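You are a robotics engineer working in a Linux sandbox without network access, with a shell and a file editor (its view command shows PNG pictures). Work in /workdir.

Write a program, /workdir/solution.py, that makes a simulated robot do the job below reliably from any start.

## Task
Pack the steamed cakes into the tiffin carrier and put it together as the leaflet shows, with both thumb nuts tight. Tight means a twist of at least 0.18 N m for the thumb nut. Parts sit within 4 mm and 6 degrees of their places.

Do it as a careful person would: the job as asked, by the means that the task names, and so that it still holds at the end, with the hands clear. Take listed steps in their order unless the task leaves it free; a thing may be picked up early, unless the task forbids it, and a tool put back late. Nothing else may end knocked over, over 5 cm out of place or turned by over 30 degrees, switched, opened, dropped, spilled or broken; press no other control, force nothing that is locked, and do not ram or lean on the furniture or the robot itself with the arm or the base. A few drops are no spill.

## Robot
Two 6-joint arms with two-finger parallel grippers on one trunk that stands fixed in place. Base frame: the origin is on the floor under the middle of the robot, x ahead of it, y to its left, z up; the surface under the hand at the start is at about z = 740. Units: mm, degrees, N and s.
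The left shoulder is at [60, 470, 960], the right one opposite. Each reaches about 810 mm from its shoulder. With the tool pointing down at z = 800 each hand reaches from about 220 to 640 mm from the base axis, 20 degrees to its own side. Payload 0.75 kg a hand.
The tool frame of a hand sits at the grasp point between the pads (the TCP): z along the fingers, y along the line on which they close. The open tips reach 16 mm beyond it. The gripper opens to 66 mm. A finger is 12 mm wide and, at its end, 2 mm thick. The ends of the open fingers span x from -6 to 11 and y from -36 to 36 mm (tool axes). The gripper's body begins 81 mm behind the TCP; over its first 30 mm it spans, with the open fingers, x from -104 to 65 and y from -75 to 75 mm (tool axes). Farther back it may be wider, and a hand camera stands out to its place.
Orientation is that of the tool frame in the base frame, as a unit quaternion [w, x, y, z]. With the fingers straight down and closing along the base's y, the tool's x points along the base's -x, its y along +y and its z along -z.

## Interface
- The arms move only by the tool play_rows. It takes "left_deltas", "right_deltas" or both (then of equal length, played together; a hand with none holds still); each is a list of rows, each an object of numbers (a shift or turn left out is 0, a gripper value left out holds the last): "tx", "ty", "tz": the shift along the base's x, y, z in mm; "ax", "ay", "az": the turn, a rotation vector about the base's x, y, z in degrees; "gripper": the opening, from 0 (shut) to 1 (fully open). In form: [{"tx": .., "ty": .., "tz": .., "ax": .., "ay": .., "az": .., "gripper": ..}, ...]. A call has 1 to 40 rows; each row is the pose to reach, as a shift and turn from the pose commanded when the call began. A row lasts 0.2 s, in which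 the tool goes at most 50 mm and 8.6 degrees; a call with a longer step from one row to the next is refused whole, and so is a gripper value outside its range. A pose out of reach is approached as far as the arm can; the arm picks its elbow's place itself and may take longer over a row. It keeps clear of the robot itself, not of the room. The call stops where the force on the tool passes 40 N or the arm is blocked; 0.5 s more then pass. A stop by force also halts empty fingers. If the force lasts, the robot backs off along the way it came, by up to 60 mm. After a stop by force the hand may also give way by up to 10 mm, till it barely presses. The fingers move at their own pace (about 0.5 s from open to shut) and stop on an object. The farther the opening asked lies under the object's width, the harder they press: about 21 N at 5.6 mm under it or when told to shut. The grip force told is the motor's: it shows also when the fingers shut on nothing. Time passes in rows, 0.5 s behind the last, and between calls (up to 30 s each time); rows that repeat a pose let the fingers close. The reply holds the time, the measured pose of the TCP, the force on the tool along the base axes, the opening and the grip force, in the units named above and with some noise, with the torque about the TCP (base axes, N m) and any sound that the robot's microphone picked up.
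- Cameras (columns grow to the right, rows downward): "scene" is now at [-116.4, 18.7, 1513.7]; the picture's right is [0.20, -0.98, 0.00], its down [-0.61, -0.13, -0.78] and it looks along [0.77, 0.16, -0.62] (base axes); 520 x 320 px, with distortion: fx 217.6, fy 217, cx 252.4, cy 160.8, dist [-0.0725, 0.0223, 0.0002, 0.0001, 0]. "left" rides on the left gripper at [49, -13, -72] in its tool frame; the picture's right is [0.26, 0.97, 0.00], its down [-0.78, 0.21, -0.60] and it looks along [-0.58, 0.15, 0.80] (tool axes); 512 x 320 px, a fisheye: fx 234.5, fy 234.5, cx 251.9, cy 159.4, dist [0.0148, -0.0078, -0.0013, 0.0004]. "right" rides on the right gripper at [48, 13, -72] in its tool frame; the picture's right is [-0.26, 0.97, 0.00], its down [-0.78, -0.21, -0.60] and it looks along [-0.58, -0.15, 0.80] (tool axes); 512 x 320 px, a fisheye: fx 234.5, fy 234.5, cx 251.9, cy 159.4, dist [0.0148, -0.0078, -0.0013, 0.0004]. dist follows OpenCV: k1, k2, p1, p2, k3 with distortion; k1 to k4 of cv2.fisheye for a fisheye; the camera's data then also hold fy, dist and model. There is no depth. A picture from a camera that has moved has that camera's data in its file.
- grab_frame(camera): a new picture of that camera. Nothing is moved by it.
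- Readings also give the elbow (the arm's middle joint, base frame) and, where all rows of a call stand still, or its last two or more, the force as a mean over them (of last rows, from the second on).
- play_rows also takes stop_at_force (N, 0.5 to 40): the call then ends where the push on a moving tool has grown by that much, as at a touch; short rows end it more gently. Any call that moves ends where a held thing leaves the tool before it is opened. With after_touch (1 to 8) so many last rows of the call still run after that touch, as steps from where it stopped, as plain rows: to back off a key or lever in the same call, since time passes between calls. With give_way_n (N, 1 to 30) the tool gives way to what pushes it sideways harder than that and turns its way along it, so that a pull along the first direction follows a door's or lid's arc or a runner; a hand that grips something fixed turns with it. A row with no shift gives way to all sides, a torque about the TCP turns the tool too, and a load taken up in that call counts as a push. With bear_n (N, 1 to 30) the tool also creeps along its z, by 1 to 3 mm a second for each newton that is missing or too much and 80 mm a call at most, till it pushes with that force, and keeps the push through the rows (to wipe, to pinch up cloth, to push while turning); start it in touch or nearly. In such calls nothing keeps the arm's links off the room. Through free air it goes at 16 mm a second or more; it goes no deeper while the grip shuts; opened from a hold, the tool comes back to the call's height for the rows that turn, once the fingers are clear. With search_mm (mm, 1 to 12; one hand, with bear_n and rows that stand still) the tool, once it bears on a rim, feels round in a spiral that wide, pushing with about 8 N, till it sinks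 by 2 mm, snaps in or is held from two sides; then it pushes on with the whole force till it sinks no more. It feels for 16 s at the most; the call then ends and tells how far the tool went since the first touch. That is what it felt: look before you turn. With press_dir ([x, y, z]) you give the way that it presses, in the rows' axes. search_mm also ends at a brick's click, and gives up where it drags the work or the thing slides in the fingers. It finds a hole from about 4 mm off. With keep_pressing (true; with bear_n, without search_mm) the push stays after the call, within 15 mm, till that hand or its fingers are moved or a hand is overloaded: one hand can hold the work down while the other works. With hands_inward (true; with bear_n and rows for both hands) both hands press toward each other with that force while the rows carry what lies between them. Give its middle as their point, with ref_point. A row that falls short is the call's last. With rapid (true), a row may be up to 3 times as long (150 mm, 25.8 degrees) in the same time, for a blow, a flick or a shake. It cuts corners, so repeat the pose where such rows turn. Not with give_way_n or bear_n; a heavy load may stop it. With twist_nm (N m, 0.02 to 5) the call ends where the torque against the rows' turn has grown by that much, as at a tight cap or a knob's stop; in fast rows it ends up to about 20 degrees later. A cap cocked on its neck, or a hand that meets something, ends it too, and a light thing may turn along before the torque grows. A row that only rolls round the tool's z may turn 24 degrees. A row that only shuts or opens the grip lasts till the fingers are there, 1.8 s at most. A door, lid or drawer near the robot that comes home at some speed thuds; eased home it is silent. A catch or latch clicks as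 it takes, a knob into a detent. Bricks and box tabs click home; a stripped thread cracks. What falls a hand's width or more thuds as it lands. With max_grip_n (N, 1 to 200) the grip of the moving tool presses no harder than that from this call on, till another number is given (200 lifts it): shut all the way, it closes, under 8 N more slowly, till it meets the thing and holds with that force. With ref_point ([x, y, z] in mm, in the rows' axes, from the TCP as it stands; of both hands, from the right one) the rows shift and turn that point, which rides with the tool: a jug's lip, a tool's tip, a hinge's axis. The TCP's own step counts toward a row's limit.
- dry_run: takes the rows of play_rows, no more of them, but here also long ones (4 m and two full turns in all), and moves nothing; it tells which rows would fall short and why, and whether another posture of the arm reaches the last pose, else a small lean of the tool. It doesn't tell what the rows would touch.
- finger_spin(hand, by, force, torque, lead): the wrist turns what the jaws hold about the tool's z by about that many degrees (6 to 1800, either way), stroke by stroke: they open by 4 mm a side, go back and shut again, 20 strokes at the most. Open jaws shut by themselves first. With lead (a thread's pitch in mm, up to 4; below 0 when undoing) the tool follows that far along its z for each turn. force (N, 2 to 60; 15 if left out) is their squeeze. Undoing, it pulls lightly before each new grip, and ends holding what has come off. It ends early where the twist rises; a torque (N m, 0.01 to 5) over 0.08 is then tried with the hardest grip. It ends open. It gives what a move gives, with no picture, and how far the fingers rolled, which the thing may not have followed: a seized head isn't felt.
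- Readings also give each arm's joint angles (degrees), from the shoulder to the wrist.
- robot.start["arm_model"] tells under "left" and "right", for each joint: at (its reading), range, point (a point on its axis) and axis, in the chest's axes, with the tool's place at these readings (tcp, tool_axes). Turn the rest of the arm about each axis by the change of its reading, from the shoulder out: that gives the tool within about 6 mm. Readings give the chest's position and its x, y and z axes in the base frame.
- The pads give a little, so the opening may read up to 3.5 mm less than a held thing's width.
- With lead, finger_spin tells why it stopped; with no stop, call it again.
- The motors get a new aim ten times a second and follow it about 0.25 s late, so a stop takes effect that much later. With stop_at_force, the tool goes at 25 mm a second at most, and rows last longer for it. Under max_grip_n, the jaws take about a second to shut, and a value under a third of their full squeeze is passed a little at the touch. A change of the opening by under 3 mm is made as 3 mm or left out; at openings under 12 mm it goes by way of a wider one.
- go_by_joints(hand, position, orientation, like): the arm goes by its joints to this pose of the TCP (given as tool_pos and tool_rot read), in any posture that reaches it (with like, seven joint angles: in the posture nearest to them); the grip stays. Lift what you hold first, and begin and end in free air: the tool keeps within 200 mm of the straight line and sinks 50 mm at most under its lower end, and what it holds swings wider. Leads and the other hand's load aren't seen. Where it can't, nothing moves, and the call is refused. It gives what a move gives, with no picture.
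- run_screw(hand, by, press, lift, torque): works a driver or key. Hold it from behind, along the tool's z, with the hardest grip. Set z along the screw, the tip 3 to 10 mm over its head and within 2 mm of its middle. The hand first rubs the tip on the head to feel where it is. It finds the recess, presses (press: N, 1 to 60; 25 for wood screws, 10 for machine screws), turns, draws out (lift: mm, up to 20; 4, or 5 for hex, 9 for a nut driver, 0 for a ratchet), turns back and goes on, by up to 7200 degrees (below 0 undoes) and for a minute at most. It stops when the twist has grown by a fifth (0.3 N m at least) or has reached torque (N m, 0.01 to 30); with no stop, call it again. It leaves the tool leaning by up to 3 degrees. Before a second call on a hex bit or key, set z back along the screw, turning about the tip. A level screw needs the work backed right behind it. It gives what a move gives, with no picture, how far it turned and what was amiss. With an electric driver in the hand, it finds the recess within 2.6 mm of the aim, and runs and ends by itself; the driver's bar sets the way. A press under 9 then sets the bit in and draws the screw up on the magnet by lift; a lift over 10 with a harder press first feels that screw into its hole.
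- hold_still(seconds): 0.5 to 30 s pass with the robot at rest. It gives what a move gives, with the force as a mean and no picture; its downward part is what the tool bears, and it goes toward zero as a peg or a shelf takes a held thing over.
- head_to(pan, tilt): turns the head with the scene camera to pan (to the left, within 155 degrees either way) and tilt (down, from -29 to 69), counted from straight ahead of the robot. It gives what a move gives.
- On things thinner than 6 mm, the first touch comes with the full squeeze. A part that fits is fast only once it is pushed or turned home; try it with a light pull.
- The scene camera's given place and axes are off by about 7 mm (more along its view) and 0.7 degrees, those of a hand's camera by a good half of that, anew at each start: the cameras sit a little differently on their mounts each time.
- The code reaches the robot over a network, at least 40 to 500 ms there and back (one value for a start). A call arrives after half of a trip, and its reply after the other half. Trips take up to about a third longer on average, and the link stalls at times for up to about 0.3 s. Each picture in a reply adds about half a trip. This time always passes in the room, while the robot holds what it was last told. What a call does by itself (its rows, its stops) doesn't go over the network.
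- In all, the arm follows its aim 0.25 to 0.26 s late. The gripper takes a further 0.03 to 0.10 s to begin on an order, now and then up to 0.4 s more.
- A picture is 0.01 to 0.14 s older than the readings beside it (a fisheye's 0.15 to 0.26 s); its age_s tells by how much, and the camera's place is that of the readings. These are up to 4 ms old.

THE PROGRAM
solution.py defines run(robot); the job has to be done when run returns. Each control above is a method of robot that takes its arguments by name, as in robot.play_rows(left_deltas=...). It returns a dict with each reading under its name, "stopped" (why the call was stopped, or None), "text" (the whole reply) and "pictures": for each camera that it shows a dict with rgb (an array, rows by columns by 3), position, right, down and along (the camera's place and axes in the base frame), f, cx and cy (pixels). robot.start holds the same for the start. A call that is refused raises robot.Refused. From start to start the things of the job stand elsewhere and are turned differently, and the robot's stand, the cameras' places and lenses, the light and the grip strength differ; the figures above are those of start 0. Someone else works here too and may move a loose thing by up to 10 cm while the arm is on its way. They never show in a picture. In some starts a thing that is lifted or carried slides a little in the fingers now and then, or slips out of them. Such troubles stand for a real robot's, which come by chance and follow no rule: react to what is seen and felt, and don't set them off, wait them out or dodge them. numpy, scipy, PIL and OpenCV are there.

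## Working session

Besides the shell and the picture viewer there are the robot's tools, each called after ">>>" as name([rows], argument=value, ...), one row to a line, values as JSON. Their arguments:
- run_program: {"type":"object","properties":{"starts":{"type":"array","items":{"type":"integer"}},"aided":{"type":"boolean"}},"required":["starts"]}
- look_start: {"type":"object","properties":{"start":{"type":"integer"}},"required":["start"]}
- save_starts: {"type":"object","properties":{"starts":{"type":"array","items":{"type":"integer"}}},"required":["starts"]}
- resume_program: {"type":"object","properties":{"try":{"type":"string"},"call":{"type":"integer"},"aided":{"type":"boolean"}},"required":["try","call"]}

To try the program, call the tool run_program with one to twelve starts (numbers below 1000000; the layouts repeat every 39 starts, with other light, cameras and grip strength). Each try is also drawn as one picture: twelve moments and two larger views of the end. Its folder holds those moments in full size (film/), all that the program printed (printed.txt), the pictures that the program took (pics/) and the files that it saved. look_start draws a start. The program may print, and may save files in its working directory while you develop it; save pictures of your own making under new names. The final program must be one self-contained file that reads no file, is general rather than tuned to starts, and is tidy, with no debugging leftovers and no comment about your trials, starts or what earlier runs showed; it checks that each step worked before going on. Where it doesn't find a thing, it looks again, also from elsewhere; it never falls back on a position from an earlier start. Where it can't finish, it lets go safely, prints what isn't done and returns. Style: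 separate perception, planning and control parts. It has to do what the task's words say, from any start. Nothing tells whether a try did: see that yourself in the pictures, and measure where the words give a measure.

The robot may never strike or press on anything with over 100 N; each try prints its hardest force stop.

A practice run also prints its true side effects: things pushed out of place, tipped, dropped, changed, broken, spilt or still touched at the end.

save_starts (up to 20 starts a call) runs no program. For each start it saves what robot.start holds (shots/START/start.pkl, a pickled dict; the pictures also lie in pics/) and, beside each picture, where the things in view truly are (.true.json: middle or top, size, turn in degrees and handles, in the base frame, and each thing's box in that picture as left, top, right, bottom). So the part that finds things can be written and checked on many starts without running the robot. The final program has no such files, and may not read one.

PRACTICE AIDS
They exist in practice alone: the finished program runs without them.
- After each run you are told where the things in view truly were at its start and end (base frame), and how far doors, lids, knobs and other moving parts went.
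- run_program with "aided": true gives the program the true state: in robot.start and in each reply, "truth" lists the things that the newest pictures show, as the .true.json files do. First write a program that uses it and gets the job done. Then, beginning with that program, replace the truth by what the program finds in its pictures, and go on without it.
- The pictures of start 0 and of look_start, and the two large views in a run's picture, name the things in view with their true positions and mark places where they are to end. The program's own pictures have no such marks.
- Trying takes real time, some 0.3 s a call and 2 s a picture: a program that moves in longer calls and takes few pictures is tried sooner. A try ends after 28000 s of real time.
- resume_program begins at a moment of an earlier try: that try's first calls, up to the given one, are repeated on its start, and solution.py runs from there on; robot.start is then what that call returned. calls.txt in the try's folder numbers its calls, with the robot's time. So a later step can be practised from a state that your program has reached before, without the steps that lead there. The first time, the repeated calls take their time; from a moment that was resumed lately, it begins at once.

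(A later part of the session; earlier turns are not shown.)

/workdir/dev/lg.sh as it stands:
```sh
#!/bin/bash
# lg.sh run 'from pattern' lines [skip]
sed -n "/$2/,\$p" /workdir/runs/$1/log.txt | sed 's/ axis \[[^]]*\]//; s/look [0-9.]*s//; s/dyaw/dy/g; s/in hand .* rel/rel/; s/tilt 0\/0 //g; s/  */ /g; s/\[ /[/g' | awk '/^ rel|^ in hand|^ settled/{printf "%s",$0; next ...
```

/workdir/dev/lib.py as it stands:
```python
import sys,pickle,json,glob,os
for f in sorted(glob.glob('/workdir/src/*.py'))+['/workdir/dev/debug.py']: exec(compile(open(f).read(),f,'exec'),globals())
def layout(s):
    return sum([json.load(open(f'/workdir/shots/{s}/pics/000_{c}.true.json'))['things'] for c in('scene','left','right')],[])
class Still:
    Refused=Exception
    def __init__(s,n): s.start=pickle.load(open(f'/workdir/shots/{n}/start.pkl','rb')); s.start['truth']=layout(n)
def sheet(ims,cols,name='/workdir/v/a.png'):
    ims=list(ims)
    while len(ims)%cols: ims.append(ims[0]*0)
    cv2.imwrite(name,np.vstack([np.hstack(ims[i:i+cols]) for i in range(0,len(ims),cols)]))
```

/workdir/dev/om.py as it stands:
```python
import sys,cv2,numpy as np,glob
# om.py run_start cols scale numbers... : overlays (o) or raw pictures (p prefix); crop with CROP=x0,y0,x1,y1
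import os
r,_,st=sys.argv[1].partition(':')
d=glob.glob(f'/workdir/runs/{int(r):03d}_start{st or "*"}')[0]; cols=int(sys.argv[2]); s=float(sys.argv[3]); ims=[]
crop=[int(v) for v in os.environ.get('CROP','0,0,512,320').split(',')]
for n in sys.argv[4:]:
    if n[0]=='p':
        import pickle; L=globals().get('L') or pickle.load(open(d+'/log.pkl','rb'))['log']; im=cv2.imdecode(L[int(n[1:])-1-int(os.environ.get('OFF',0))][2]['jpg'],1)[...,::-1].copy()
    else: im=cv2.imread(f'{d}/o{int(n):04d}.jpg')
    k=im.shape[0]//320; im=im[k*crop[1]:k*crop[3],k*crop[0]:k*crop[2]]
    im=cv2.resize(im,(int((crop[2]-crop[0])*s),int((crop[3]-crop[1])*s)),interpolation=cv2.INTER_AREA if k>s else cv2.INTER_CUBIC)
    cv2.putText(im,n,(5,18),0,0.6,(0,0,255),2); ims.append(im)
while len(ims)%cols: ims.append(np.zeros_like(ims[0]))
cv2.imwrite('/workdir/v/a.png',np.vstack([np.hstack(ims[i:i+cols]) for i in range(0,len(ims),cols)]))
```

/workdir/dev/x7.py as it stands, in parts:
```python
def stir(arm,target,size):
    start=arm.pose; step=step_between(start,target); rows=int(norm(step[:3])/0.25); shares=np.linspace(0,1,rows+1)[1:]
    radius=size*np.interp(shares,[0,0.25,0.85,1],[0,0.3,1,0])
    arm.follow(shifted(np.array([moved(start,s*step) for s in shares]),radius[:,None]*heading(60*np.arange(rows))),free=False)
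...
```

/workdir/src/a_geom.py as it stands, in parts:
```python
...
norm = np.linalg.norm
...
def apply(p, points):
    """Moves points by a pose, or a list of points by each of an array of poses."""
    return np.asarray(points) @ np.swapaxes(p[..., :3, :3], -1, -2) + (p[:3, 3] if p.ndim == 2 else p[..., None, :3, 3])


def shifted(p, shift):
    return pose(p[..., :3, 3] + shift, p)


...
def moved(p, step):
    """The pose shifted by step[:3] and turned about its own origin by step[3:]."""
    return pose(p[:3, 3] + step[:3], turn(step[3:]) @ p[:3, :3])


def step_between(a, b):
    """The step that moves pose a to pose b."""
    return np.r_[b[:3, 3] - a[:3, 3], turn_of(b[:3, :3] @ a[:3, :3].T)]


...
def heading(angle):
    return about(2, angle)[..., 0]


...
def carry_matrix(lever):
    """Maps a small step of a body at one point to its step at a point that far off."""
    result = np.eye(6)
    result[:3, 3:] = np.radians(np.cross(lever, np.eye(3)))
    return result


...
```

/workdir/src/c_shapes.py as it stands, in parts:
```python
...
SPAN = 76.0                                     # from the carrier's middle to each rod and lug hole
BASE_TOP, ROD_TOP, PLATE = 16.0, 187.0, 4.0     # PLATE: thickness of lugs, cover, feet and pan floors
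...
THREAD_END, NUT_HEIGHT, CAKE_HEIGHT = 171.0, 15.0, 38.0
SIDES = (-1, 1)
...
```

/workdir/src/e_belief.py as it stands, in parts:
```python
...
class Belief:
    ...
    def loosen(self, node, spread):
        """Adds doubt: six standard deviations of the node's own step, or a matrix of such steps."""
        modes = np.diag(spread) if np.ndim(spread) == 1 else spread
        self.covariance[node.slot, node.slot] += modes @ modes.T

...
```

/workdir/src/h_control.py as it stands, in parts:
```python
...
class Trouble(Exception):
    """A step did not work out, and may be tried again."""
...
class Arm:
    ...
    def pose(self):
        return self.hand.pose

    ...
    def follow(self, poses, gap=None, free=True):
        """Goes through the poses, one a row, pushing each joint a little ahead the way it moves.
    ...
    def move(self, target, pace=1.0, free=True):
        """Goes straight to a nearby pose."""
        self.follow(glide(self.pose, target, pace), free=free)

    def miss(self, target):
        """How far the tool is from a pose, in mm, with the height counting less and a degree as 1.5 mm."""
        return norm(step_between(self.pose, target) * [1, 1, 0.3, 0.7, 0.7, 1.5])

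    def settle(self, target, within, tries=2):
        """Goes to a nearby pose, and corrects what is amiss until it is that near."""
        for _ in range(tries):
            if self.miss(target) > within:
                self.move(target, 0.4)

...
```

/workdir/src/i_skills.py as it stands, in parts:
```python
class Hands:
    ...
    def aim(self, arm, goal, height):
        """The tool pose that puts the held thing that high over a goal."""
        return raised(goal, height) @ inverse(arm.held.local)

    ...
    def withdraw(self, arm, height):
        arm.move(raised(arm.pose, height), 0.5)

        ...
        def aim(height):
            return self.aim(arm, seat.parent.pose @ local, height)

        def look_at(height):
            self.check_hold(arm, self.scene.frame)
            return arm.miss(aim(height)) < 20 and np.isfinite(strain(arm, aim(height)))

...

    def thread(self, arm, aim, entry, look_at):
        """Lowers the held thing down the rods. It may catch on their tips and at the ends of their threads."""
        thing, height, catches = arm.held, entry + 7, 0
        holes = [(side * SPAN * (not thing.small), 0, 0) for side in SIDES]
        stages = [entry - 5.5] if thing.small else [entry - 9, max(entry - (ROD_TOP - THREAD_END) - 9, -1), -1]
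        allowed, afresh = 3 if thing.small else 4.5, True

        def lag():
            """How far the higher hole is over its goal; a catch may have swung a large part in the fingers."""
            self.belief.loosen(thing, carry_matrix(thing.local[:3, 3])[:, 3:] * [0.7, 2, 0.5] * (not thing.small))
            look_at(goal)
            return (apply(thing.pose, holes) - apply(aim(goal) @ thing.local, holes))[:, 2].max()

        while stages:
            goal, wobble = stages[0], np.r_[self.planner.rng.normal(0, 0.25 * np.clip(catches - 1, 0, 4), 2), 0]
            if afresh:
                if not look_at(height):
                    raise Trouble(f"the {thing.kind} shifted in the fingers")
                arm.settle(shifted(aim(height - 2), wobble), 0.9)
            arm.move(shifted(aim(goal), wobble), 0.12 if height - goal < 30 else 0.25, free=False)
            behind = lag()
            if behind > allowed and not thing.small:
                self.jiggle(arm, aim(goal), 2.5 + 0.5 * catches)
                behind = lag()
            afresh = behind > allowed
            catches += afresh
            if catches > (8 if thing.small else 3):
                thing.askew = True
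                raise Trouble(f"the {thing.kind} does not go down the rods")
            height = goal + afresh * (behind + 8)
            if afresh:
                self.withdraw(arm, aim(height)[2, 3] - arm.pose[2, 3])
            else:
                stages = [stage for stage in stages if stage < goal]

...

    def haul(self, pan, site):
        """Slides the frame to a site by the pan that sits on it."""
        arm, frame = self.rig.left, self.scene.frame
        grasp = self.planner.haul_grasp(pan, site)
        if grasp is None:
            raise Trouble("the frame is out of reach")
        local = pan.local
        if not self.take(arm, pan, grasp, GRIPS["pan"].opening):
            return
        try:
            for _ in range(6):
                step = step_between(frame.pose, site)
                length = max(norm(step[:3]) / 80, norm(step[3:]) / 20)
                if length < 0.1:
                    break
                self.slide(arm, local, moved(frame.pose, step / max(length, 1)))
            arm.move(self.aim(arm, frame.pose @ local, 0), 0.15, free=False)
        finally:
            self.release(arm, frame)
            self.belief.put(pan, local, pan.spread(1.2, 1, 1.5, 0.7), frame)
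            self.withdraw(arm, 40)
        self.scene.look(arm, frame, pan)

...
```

```bash
cd /workdir; python3 - <<'E'
def sub(f,a,b):
    s=open(f).read(); assert s.count(a)==1,(f,a,s.count(a)); open(f,'w').write(s.replace(a,b))
s=open('src/i_skills.py').read()
i=s.index("    def thread(self"); j=s.index("    def haul(self")
s=s[:i]+'''    def thread(self, arm, aim, entry, look_at):
        """Lowers the held thing down the rods. It may catch on their tips and at the ends of their threads."""
        thing, height, catches, bias = arm.held, entry + 7, 0, np.zeros(3)
        holes = [(side * SPAN * (not thing.small), 0, 0) for side in SIDES]
        stages = [entry - 5.5] if thing.small else [entry - 8, max(entry - (ROD_TOP - THREAD_END) - 8, -1), -1]
        (allowed, circle), afresh = (3, 1.7) if thing.small else (4.5, 2.5), True
        while stages:
            goal = stages[0]
            if afresh:
                if not look_at(height):
                    raise Trouble(f"the {thing.kind} shifted in the fingers")
                arm.settle(shifted(aim(height - 2), bias), 0.9)
            if height - goal < 26:
                arm.stir(shifted(aim(goal), bias), circle + 0.5 * (catches % 3))
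            else:
                arm.move(aim(goal), 0.25, free=False)
            if not thing.small:     # a catch swings a large part in the fingers
                self.belief.loosen(thing, carry_matrix(thing.local[:3, 3])[:, 3:] * [0.7, 2, 0.5])
            look_at(goal)
            wanted = aim(goal) @ thing.local
            behind = (apply(thing.pose, holes) - apply(wanted, holes))[:, 2].max()
            afresh = behind > allowed
            catches += afresh
            if catches > (6 if thing.small else 4):
                thing.askew = True
                raise Trouble(f"the {thing.kind} does not go down the rods")
            if afresh:
                height, bias = goal + behind + 7, np.clip(0.5 * (bias + wanted[:3, 3] - thing.place), -2.5, 2.5) * [1, 1, 0]
                self.withdraw(arm, aim(height)[2, 3] - arm.pose[2, 3])
            else:
                height, stages = goal, [stage for stage in stages if stage < goal]

'''+s[j:]
open('src/i_skills.py','w').write(s)
sub('src/h_control.py','''    def miss(self, target):''','''    def stir(self, target, radius):
        """Creeps to a nearby pose in small level circles, so that a hole that meets a rod's end slips over it."""
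        step = step_between(self.pose, target)
        rows = np.arange(1, 4 * norm(step[:3]) + 2)
        radii = radius * np.minimum(np.minimum(rows, rows[-1] - rows) / 6, 1)
        line = np.array([moved(self.pose, share * step) for share in rows / rows[-1]])
        self.follow(shifted(line, radii[:, None] * heading(60 * rows)), free=False)

    def miss(self, target):''')
E
cd dev; cat fake.py | head -80
```

```text
# offline test of the planner with a kinematic robot and perfect perception
from lib import *
import lib, traceback
lib.DRAW=False
class Fake:
    class Refused(Exception): pass
    def __init__(s,n):
        s.start=Still(n).start; s.t=0; s.n=0; s.truth=None; s.reply={}
        s.chain={k:Chain(np.add(s.start['chest position'],s.start['arm_model'][k]['point'][1])) for k in('left','right')}
        s.at={k:s.chain[k].tool(np.delete(s.start[k+'_joint angles'],2)) for k in s.chain}; s.gap={k:66 for k in s.chain}
    def answer(s):
        r=dict(stopped=None,time_s=s.t)
        for k in s.chain:
            q=s.chain[k].joints(s.at[k]); q=q+s.arms[k].sag(q+s.arms[k].sag(q)); at=s.chain[k].tool(q); x=Rotation.from_matrix(at[:3,:3]).as_quat()
            r.update({k+'_joint angles':np.insert(q,2,0),k+'_tool_pos':at[:3,3],k+'_tool_rot':[x[3],*x[:3]],k+'_finger_gap':s.gap[k]})
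        return r
    def play_rows(s,left_deltas=None,right_deltas=None,**o):
        k='left' if left_deltas else 'right'; rows=left_deltas or right_deltas; a=prev=s.at[k]; s.n+=1
        assert 0<len(rows)<=40
        for r in rows:
            p=moved(a,np.array([r.get(x,0) for x in('tx','ty','tz','ax','ay','az')])); d=step_between(prev,p)
            roll=norm(d[:3])<1e-6 and abs(abs(unit(d[3:])@p[:3,2])-1)<1e-4
            if norm(d[:3])>50 or norm(d[3:])>(24 if roll else 8.6): raise s.Refused(f'step {d}')
            q=s.chain[k].joints(p)
            if s.chain[k].slack(q).min()<-4: log('    SLACK',k,q)
            prev=p
            if 'gripper' in r: s.gap[k]=r['gripper']*66 or s.width
        s.at[k]=prev; s.t+=.2*len(rows)+.8
        return s.answer()
def setup(n):
    R=Fake(n); job=Job(R); sc=job.scene; used=[]; R.arms={a.name:a for a in job.rig.arms}; R.at={k:a.command(a.aim) for k,a in R.arms.items()}
    for t in sc.stock:
        if t.kind=='table': continue
        x=next(x for x in layout(n) if KIND(x['name'])==t.kind and x['centre'] not in used); used.append(x['centre'])
        c=np.array(x['centre'],float)
        if t.kind=='board': at=flat_pose(c[0],c[1],749,x['yaw'])
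        else:
            rot=about(2,x['yaw'])
            if x['tilt']>5 and t.small:
                l=apply(inverse(sc.board.pose),c); k=np.argmax(np.abs(l[:2])-BOARD_HALF); out=sc.board.pose[:3,k]*np.sign(l[k])
                rot=turn(np.cross(UP,out)*x['tilt'])
            at=pose(c,rot)@pose((0,0,-SKINS[t.kind][:,2].max()/2))
            if x['tilt']<=5: at[2,3]=sc.ground(at[:3,3])
        job.rig.belief.put(t,at,np.zeros(6)); sc.accept(t)
    job.find_things=lambda: job.hands.survey()
    def look(arm,*f,**k): R.t+=.8; sc.seen={t:(100,1) for t in f}; return True
    sc.look=look; sc.inspect=look
    tk=job.hands.take
    def take(arm,thing,*a): g=GRIPS[thing.family]; R.width=(g.least+g.most)/2; return tk(arm,thing,*a)
    job.hands.take=take
    def down(self): self.nut.local=self.seat.local; log('   stroke',self.arm.linkage.joints)
    Nutting.run_down=Nutting.tighten=down
    return R,job
if __name__=='__main__':
    lib.print=lambda *a,**k: __import__('builtins').print(*a,**k) if lib.LOUD or k else None
    args=[a for a in sys.argv[1:] if a!='-v']; lib.LOUD='-v' in sys.argv
    for n in map(int,args) if args else range(39):
        t0=time.time(); R,job=setup(n); HIST.clear()
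        try:
            for words,step in job.steps(): log(words); step()
            job.finish(); res='ok'
        except Trouble as e: res=f'FAIL {words}: {e}'
        print(n,res,f'robot {R.t:.0f}s cpu {time.time()-t0:.0f}s',' '.join(HIST),flush=True)
```

```bash
cd /workdir/dev; sed -i "s/r=dict(stopped=None,time_s=s.t)/r=dict(stopped=None,time_s=s.t,text='')/" fake.py; (OMP_NUM_THREADS=1 timeout 560 python3 fake.py 5 30 16 1 0 35 18 24 28 31 > /tmp/f1.txt 2>&1 &) ; OMP_NUM_THREADS=1 timeout 560 python3 fake.py 2 3 4 6 7 8 9 10 11 12 13 14 15 17 19 > /tmp/f2.txt 2>&1; cat /tmp/f1.txt /tmp/f2.txt | cut -c1-200
```

```text
5 ok robot 816s cpu 32s haul(-30,195,0) reach527 gc/r:8 yp/r:10 bc/r:7 pc/r:7 nut/l:9
30 ok robot 876s cpu 67s haul(0,75,0) reach525 gc/l:8 gc/r:11 yp/r:8 bc/r:8 pc/r:8 nut/l:36 nut/l:11
16 ok robot 905s cpu 27s pp/l:7 han/l:8 haul(-105,120,0) reach521 gc/r:11 yp/r:13 bc/r:9 pc/r:9 nut/l:9
1 ok robot 937s cpu 53s han/l:6 nut/l:8 haul(-120,45,0) reach526 gc/l:15 gc/r:16 yp/r:18 bc/r:15 pc/r:15 nut/l:8
0 ok robot 831s cpu 18s haul(15,210,0) reach527 gc/r:11 yp/r:10 bc/r:10 nut/l:7
35 ok robot 834s cpu 19s haul(15,150,-15) reach528 gc/r:10 yp/r:10 bc/r:9 pc/r:8 nut/l:7
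18 ok robot 848s cpu 31s haul(-15,240,0) reach524 gc/r:9 yp/r:11 bc/l:7 bc/r:8 pc/r:8 nut/l:9
24 ok robot 853s cpu 32s han/l:6 haul(-90,15,0) reach539 gc/r:15 bc/r:13 pc/r:10 nut/l:12 nut/l:9
28 ok robot 814s cpu 37s haul(0,135,0) reach526 gc/r:12 bc/r:11 nut/l:36 nut/l:10
31 ok robot 911s cpu 37s pp/l:8 han/l:7 haul(-120,105,0) reach520 gc/r:11 yp/r:13 bc/r:10 pc/r:10 nut/l:12
2 ok robot 789s cpu 23s haul(30,225,0) reach526 gc/r:9 yp/r:7 bc/r:7 pc/r:7
3 ok robot 829s cpu 21s haul(15,195,0) reach528 gc/r:11 yp/r:11 bc/r:9 pc/r:10
4 ok robot 753s cpu 32s haul(-30,15,0) reach523 gc/r:10 bc/r:10
6 ok robot 872s cpu 32s han/l:6 haul(-75,30,-30) reach533 gc/r:16 yp/r:35 bc/r:13 nut/l:9
7 ok robot 810s cpu 21s haul(0,75,0) reach525 gc/r:11 yp/r:8 bc/r:8 pc/r:8
8 ok robot 905s cpu 22s pc/l:6 haul(30,330,0) pp/l:7 haul(-60,-60,-15) reach533 gc/r:10 yp/r:22 bc/r:8 pc/r:9
9 ok robot 880s cpu 28s nut/l:8 haul(-30,240,0) reach525 gc/l:8 gc/r:10 yp/r:19 bc/r:9 pc/r:9
10 ok robot 810s cpu 19s haul(30,180,0) reach525 gc/r:8 yp/r:8 bc/r:6 pc/r:6
11 ok robot 756s cpu 15s haul(-15,165,0) reach533 gc/r:9 bc/r:9
12 ok robot 742s cpu 21s haul(0,135,0) reach526 gc/r:10 bc/r:9
13 ok robot 837s cpu 19s haul(15,150,0) reach525 gc/r:9 yp/r:8 bc/r:7 pc/r:8
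14 ok robot 717s cpu 30s reach512 gc/r:8 bc/r:7
15 ok robot 802s cpu 31s haul(0,75,0) reach525 gc/r:10 yp/r:7 bc/r:7 nut/l:10
17 ok robot 923s cpu 39s han/l:6 haul(-90,60,-30) reach523 gc/r:14 yp/r:20 bc/r:11 pc/r:10 nut/l:9
19 ok robot 826s cpu 22s haul(-30,45,0) reach525 gc/r:9 yp/r:9 bc/r:8 pc/r:7 nut/l:9
```

```bash
cd /workdir; for f in runs/0[12]*/log.txt; do grep -H -A400 "slipped out" $f | awk -v f=$f 'NR==1{sub(/.*again: /,""); printf "%s %s -> ", f, $0} /FOUND/ && !d {sub(/.*FOUND/,""); printf "%s", $0; d=1} END{if(NR) print ""}'; done | cut -c1-190; cd dev; python3 om.py 025:142 3 1 $(grep -A12 "slipped out" ../runs/025_start142/log.txt | grep -o "^  \[[0-9]*\] t" | tr -dc '0-9\n' | head -6 | sed 's/^/p/')
```

```text
Traceback (most recent call last):
  File "/workdir/dev/om.py", line 15, in <module>
    cv2.imwrite('/workdir/v/a.png',np.vstack([np.hstack(ims[i:i+cols]) for i in range(0,len(ims),cols)]))
                                   ~~~~~~~~~^^^^^^^^^^^^^^^^^^^^^^^^^^^^^^^^^^^^^^^^^^^^^^^^^^^^^^^^^^^^
ValueError: need at least one array to concatenate
```

View /workdir/v/a.png

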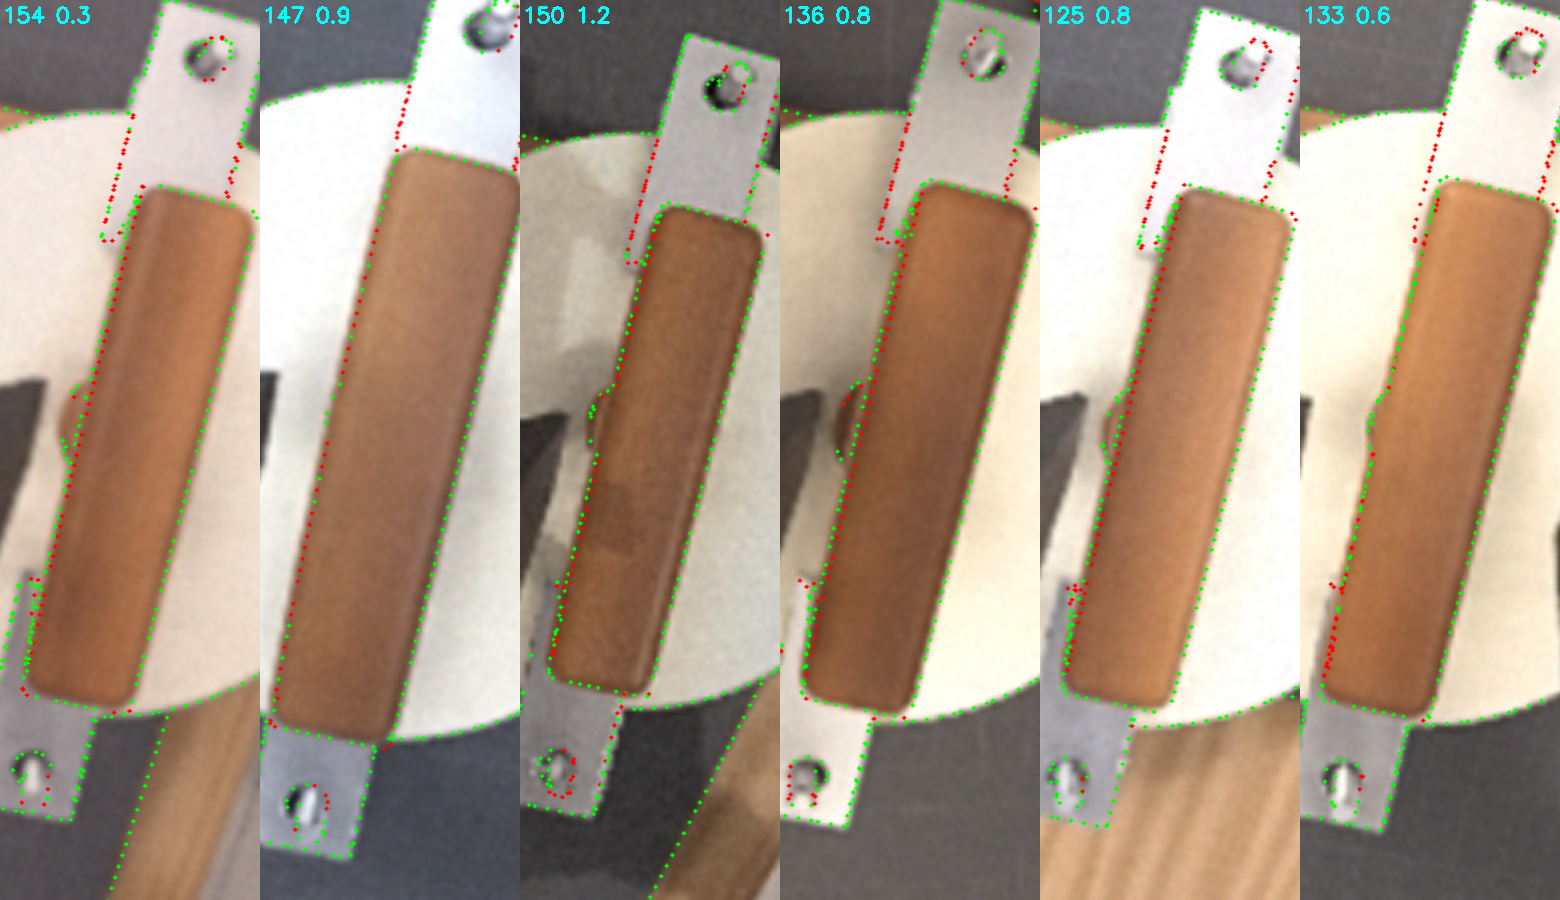

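```bash
cd /workdir; for f in runs/0[12]*/log.txt; do awk -v f=$f '/PLAN/{p=$2" "$3} /PRINT.*(left the|slid|slip|lost|out of the)/{printf "%s %s | %s -> ", f, p, substr($0,20,70); w=1} /FOUND/ && w {sub(/.*FOUND/,""); print $0; w=0} END{if(w) print "never"}' $f; done | sed 's/runs.//; s/.log.txt//' | cut -c1-220; dev/lg.sh 025_start142 'bring the frame' 16 | cut -c1-170; ls runs/025_start142/ck*
```

```text
019_start3 green pan |  the left arm was stopped: stopped in row 4 (left hand): the held thin ->  green pan [544.1 419.9 749. ] yaw -86.1 tilt 0.0 true[9 6 0] tilt 0/0 dyaw -0
021_start19 nut [588.4 |  the left arm was stopped: stopped in row 5 (left hand): the held thin ->  nut [541.7 369.  749. ] yaw 0.0 tilt 0.0 true[-2  0  0] tilt 0/180
025_start118 nut [422.3 |  the left arm was stopped: stopped in row 6 (left hand): the held thin -> never
025_start142 handle [492.1 |  the left arm was stopped: stopped in row 5 (left hand): the held thin -> never
== bring the frame within reach [31] t=65
 SITE [575. 429.5 749. ] yaw -89.2 tilt 0.0 move [-30. 240. -0.] reach [515.2 529.2] blockers ['pink pan'] (1.5s)
 PLAN none pink pan
 SITE [470. 219.5 749. ] yaw -89.2 tilt 0.0 move [-135. 30. -0.] reach [444.6 525. ] blockers ['handle', 'nut', 'nut'] (1.5s)
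 PLAN handle [491.3 188.5 749. ] yaw -89.1 tilt 0.0 left pick -> park [626.1 430.3 749. ] yaw 120.0 tilt 0.0 cost 6.4 lean 10>10 (0.1s)
 PLAN handle [491.3 188.5 749. ] yaw -89.1 tilt 0.0 left pick -> park [626.1 430.3 749. ] yaw 120.0 tilt 0.0 cost 6.4 lean 10>10 (0.1s)
 [34] t=76 handle 275 0.70 true[4 3 0] dy -0; BAD [('pink cake', 16, 0.38)] settled [0.2 0.5 1.1 0.1 0.1 0. ]
 TAKE handle True gap 17.0
 [38] t=82 handle 149 0.61 true[5 2 2] tilt 1/1 dy 0;  in hand [-7.2 0.8 57.5] gap 17.0
 PLAN handle [492.1 187.5 778.5] yaw -88.8 tilt 0.7 left held -> park [584.9 489.6 749. ] yaw -30.0 tilt 0.0 cost 6.6 lean 10>10 (0.1s)
 [39] stopped: stopped in row 5 (left hand): the held thing left the tool; the commanded pose is now the measured one
PRINT Trying again: the left arm was stopped: stopped in row 5 (left hand): the held thing left the tool; the commanded pose is now the measured one.
 [43] t=89 
 [45] t=92 
 [47] t=95 
 [49] t=99 
runs/025_start142/ck0.pkl
runs/025_start142/ck10.pkl
runs/025_start142/ck17.pkl
runs/025_start142/ck31.pkl
```

```bash
cd /workdir; ls; ls old dev; wc -l src/*.py; cp -r src old/src_v9
```

```text
dev
old
pics
runs
shots
solution.py
src
start0
v
dev:
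ba.py
base.py
colours.json
colours_new.json
debug.py
e1.py
e2.py
fake.py
fitfinger.py
fitfinger2.py
full.py
jr.py
kin.py
lay.py
learncol.py
lg.sh
lib.py
map.py
mk.sh
mont.py
o0000.jpg
om.py
poses005.pkl
replay.py
rp.py
rs.sh
sag.py
sag2.py
sag3.py
shapes0.py
t1.py
t10.py
t11.py
t12.py
t13.py
t14.py
t15.py
t16.py
t17.py
t18.py
t19.py
t2.py
t20.py
t21.py
t22.py
t23.py
t24.py
t25.py
t26.py
t27.py
t3.py
t4.py
t5.py
t6.py
t7.py
t8.py
t9.py
thr.sh
tq.py
tr.py
two.sh
up.py
x1.py
x2.py
x3.py
x4.py
x5.py
x6.py
x7.py

old:
a_geom.py
b_solids.py
d_view.py
lib.py
shapes0.py
src_v2
src_v3
src_v4
src_v5
src_v6
src_v7
src_v8
   173 src/a_geom.py
   120 src/b_solids.py
    86 src/c_shapes.py
   220 src/d_view.py
   233 src/e_belief.py
   345 src/f_scene.py
   462 src/g_plan.py
   161 src/h_control.py
   544 src/i_skills.py
  2344 total
```

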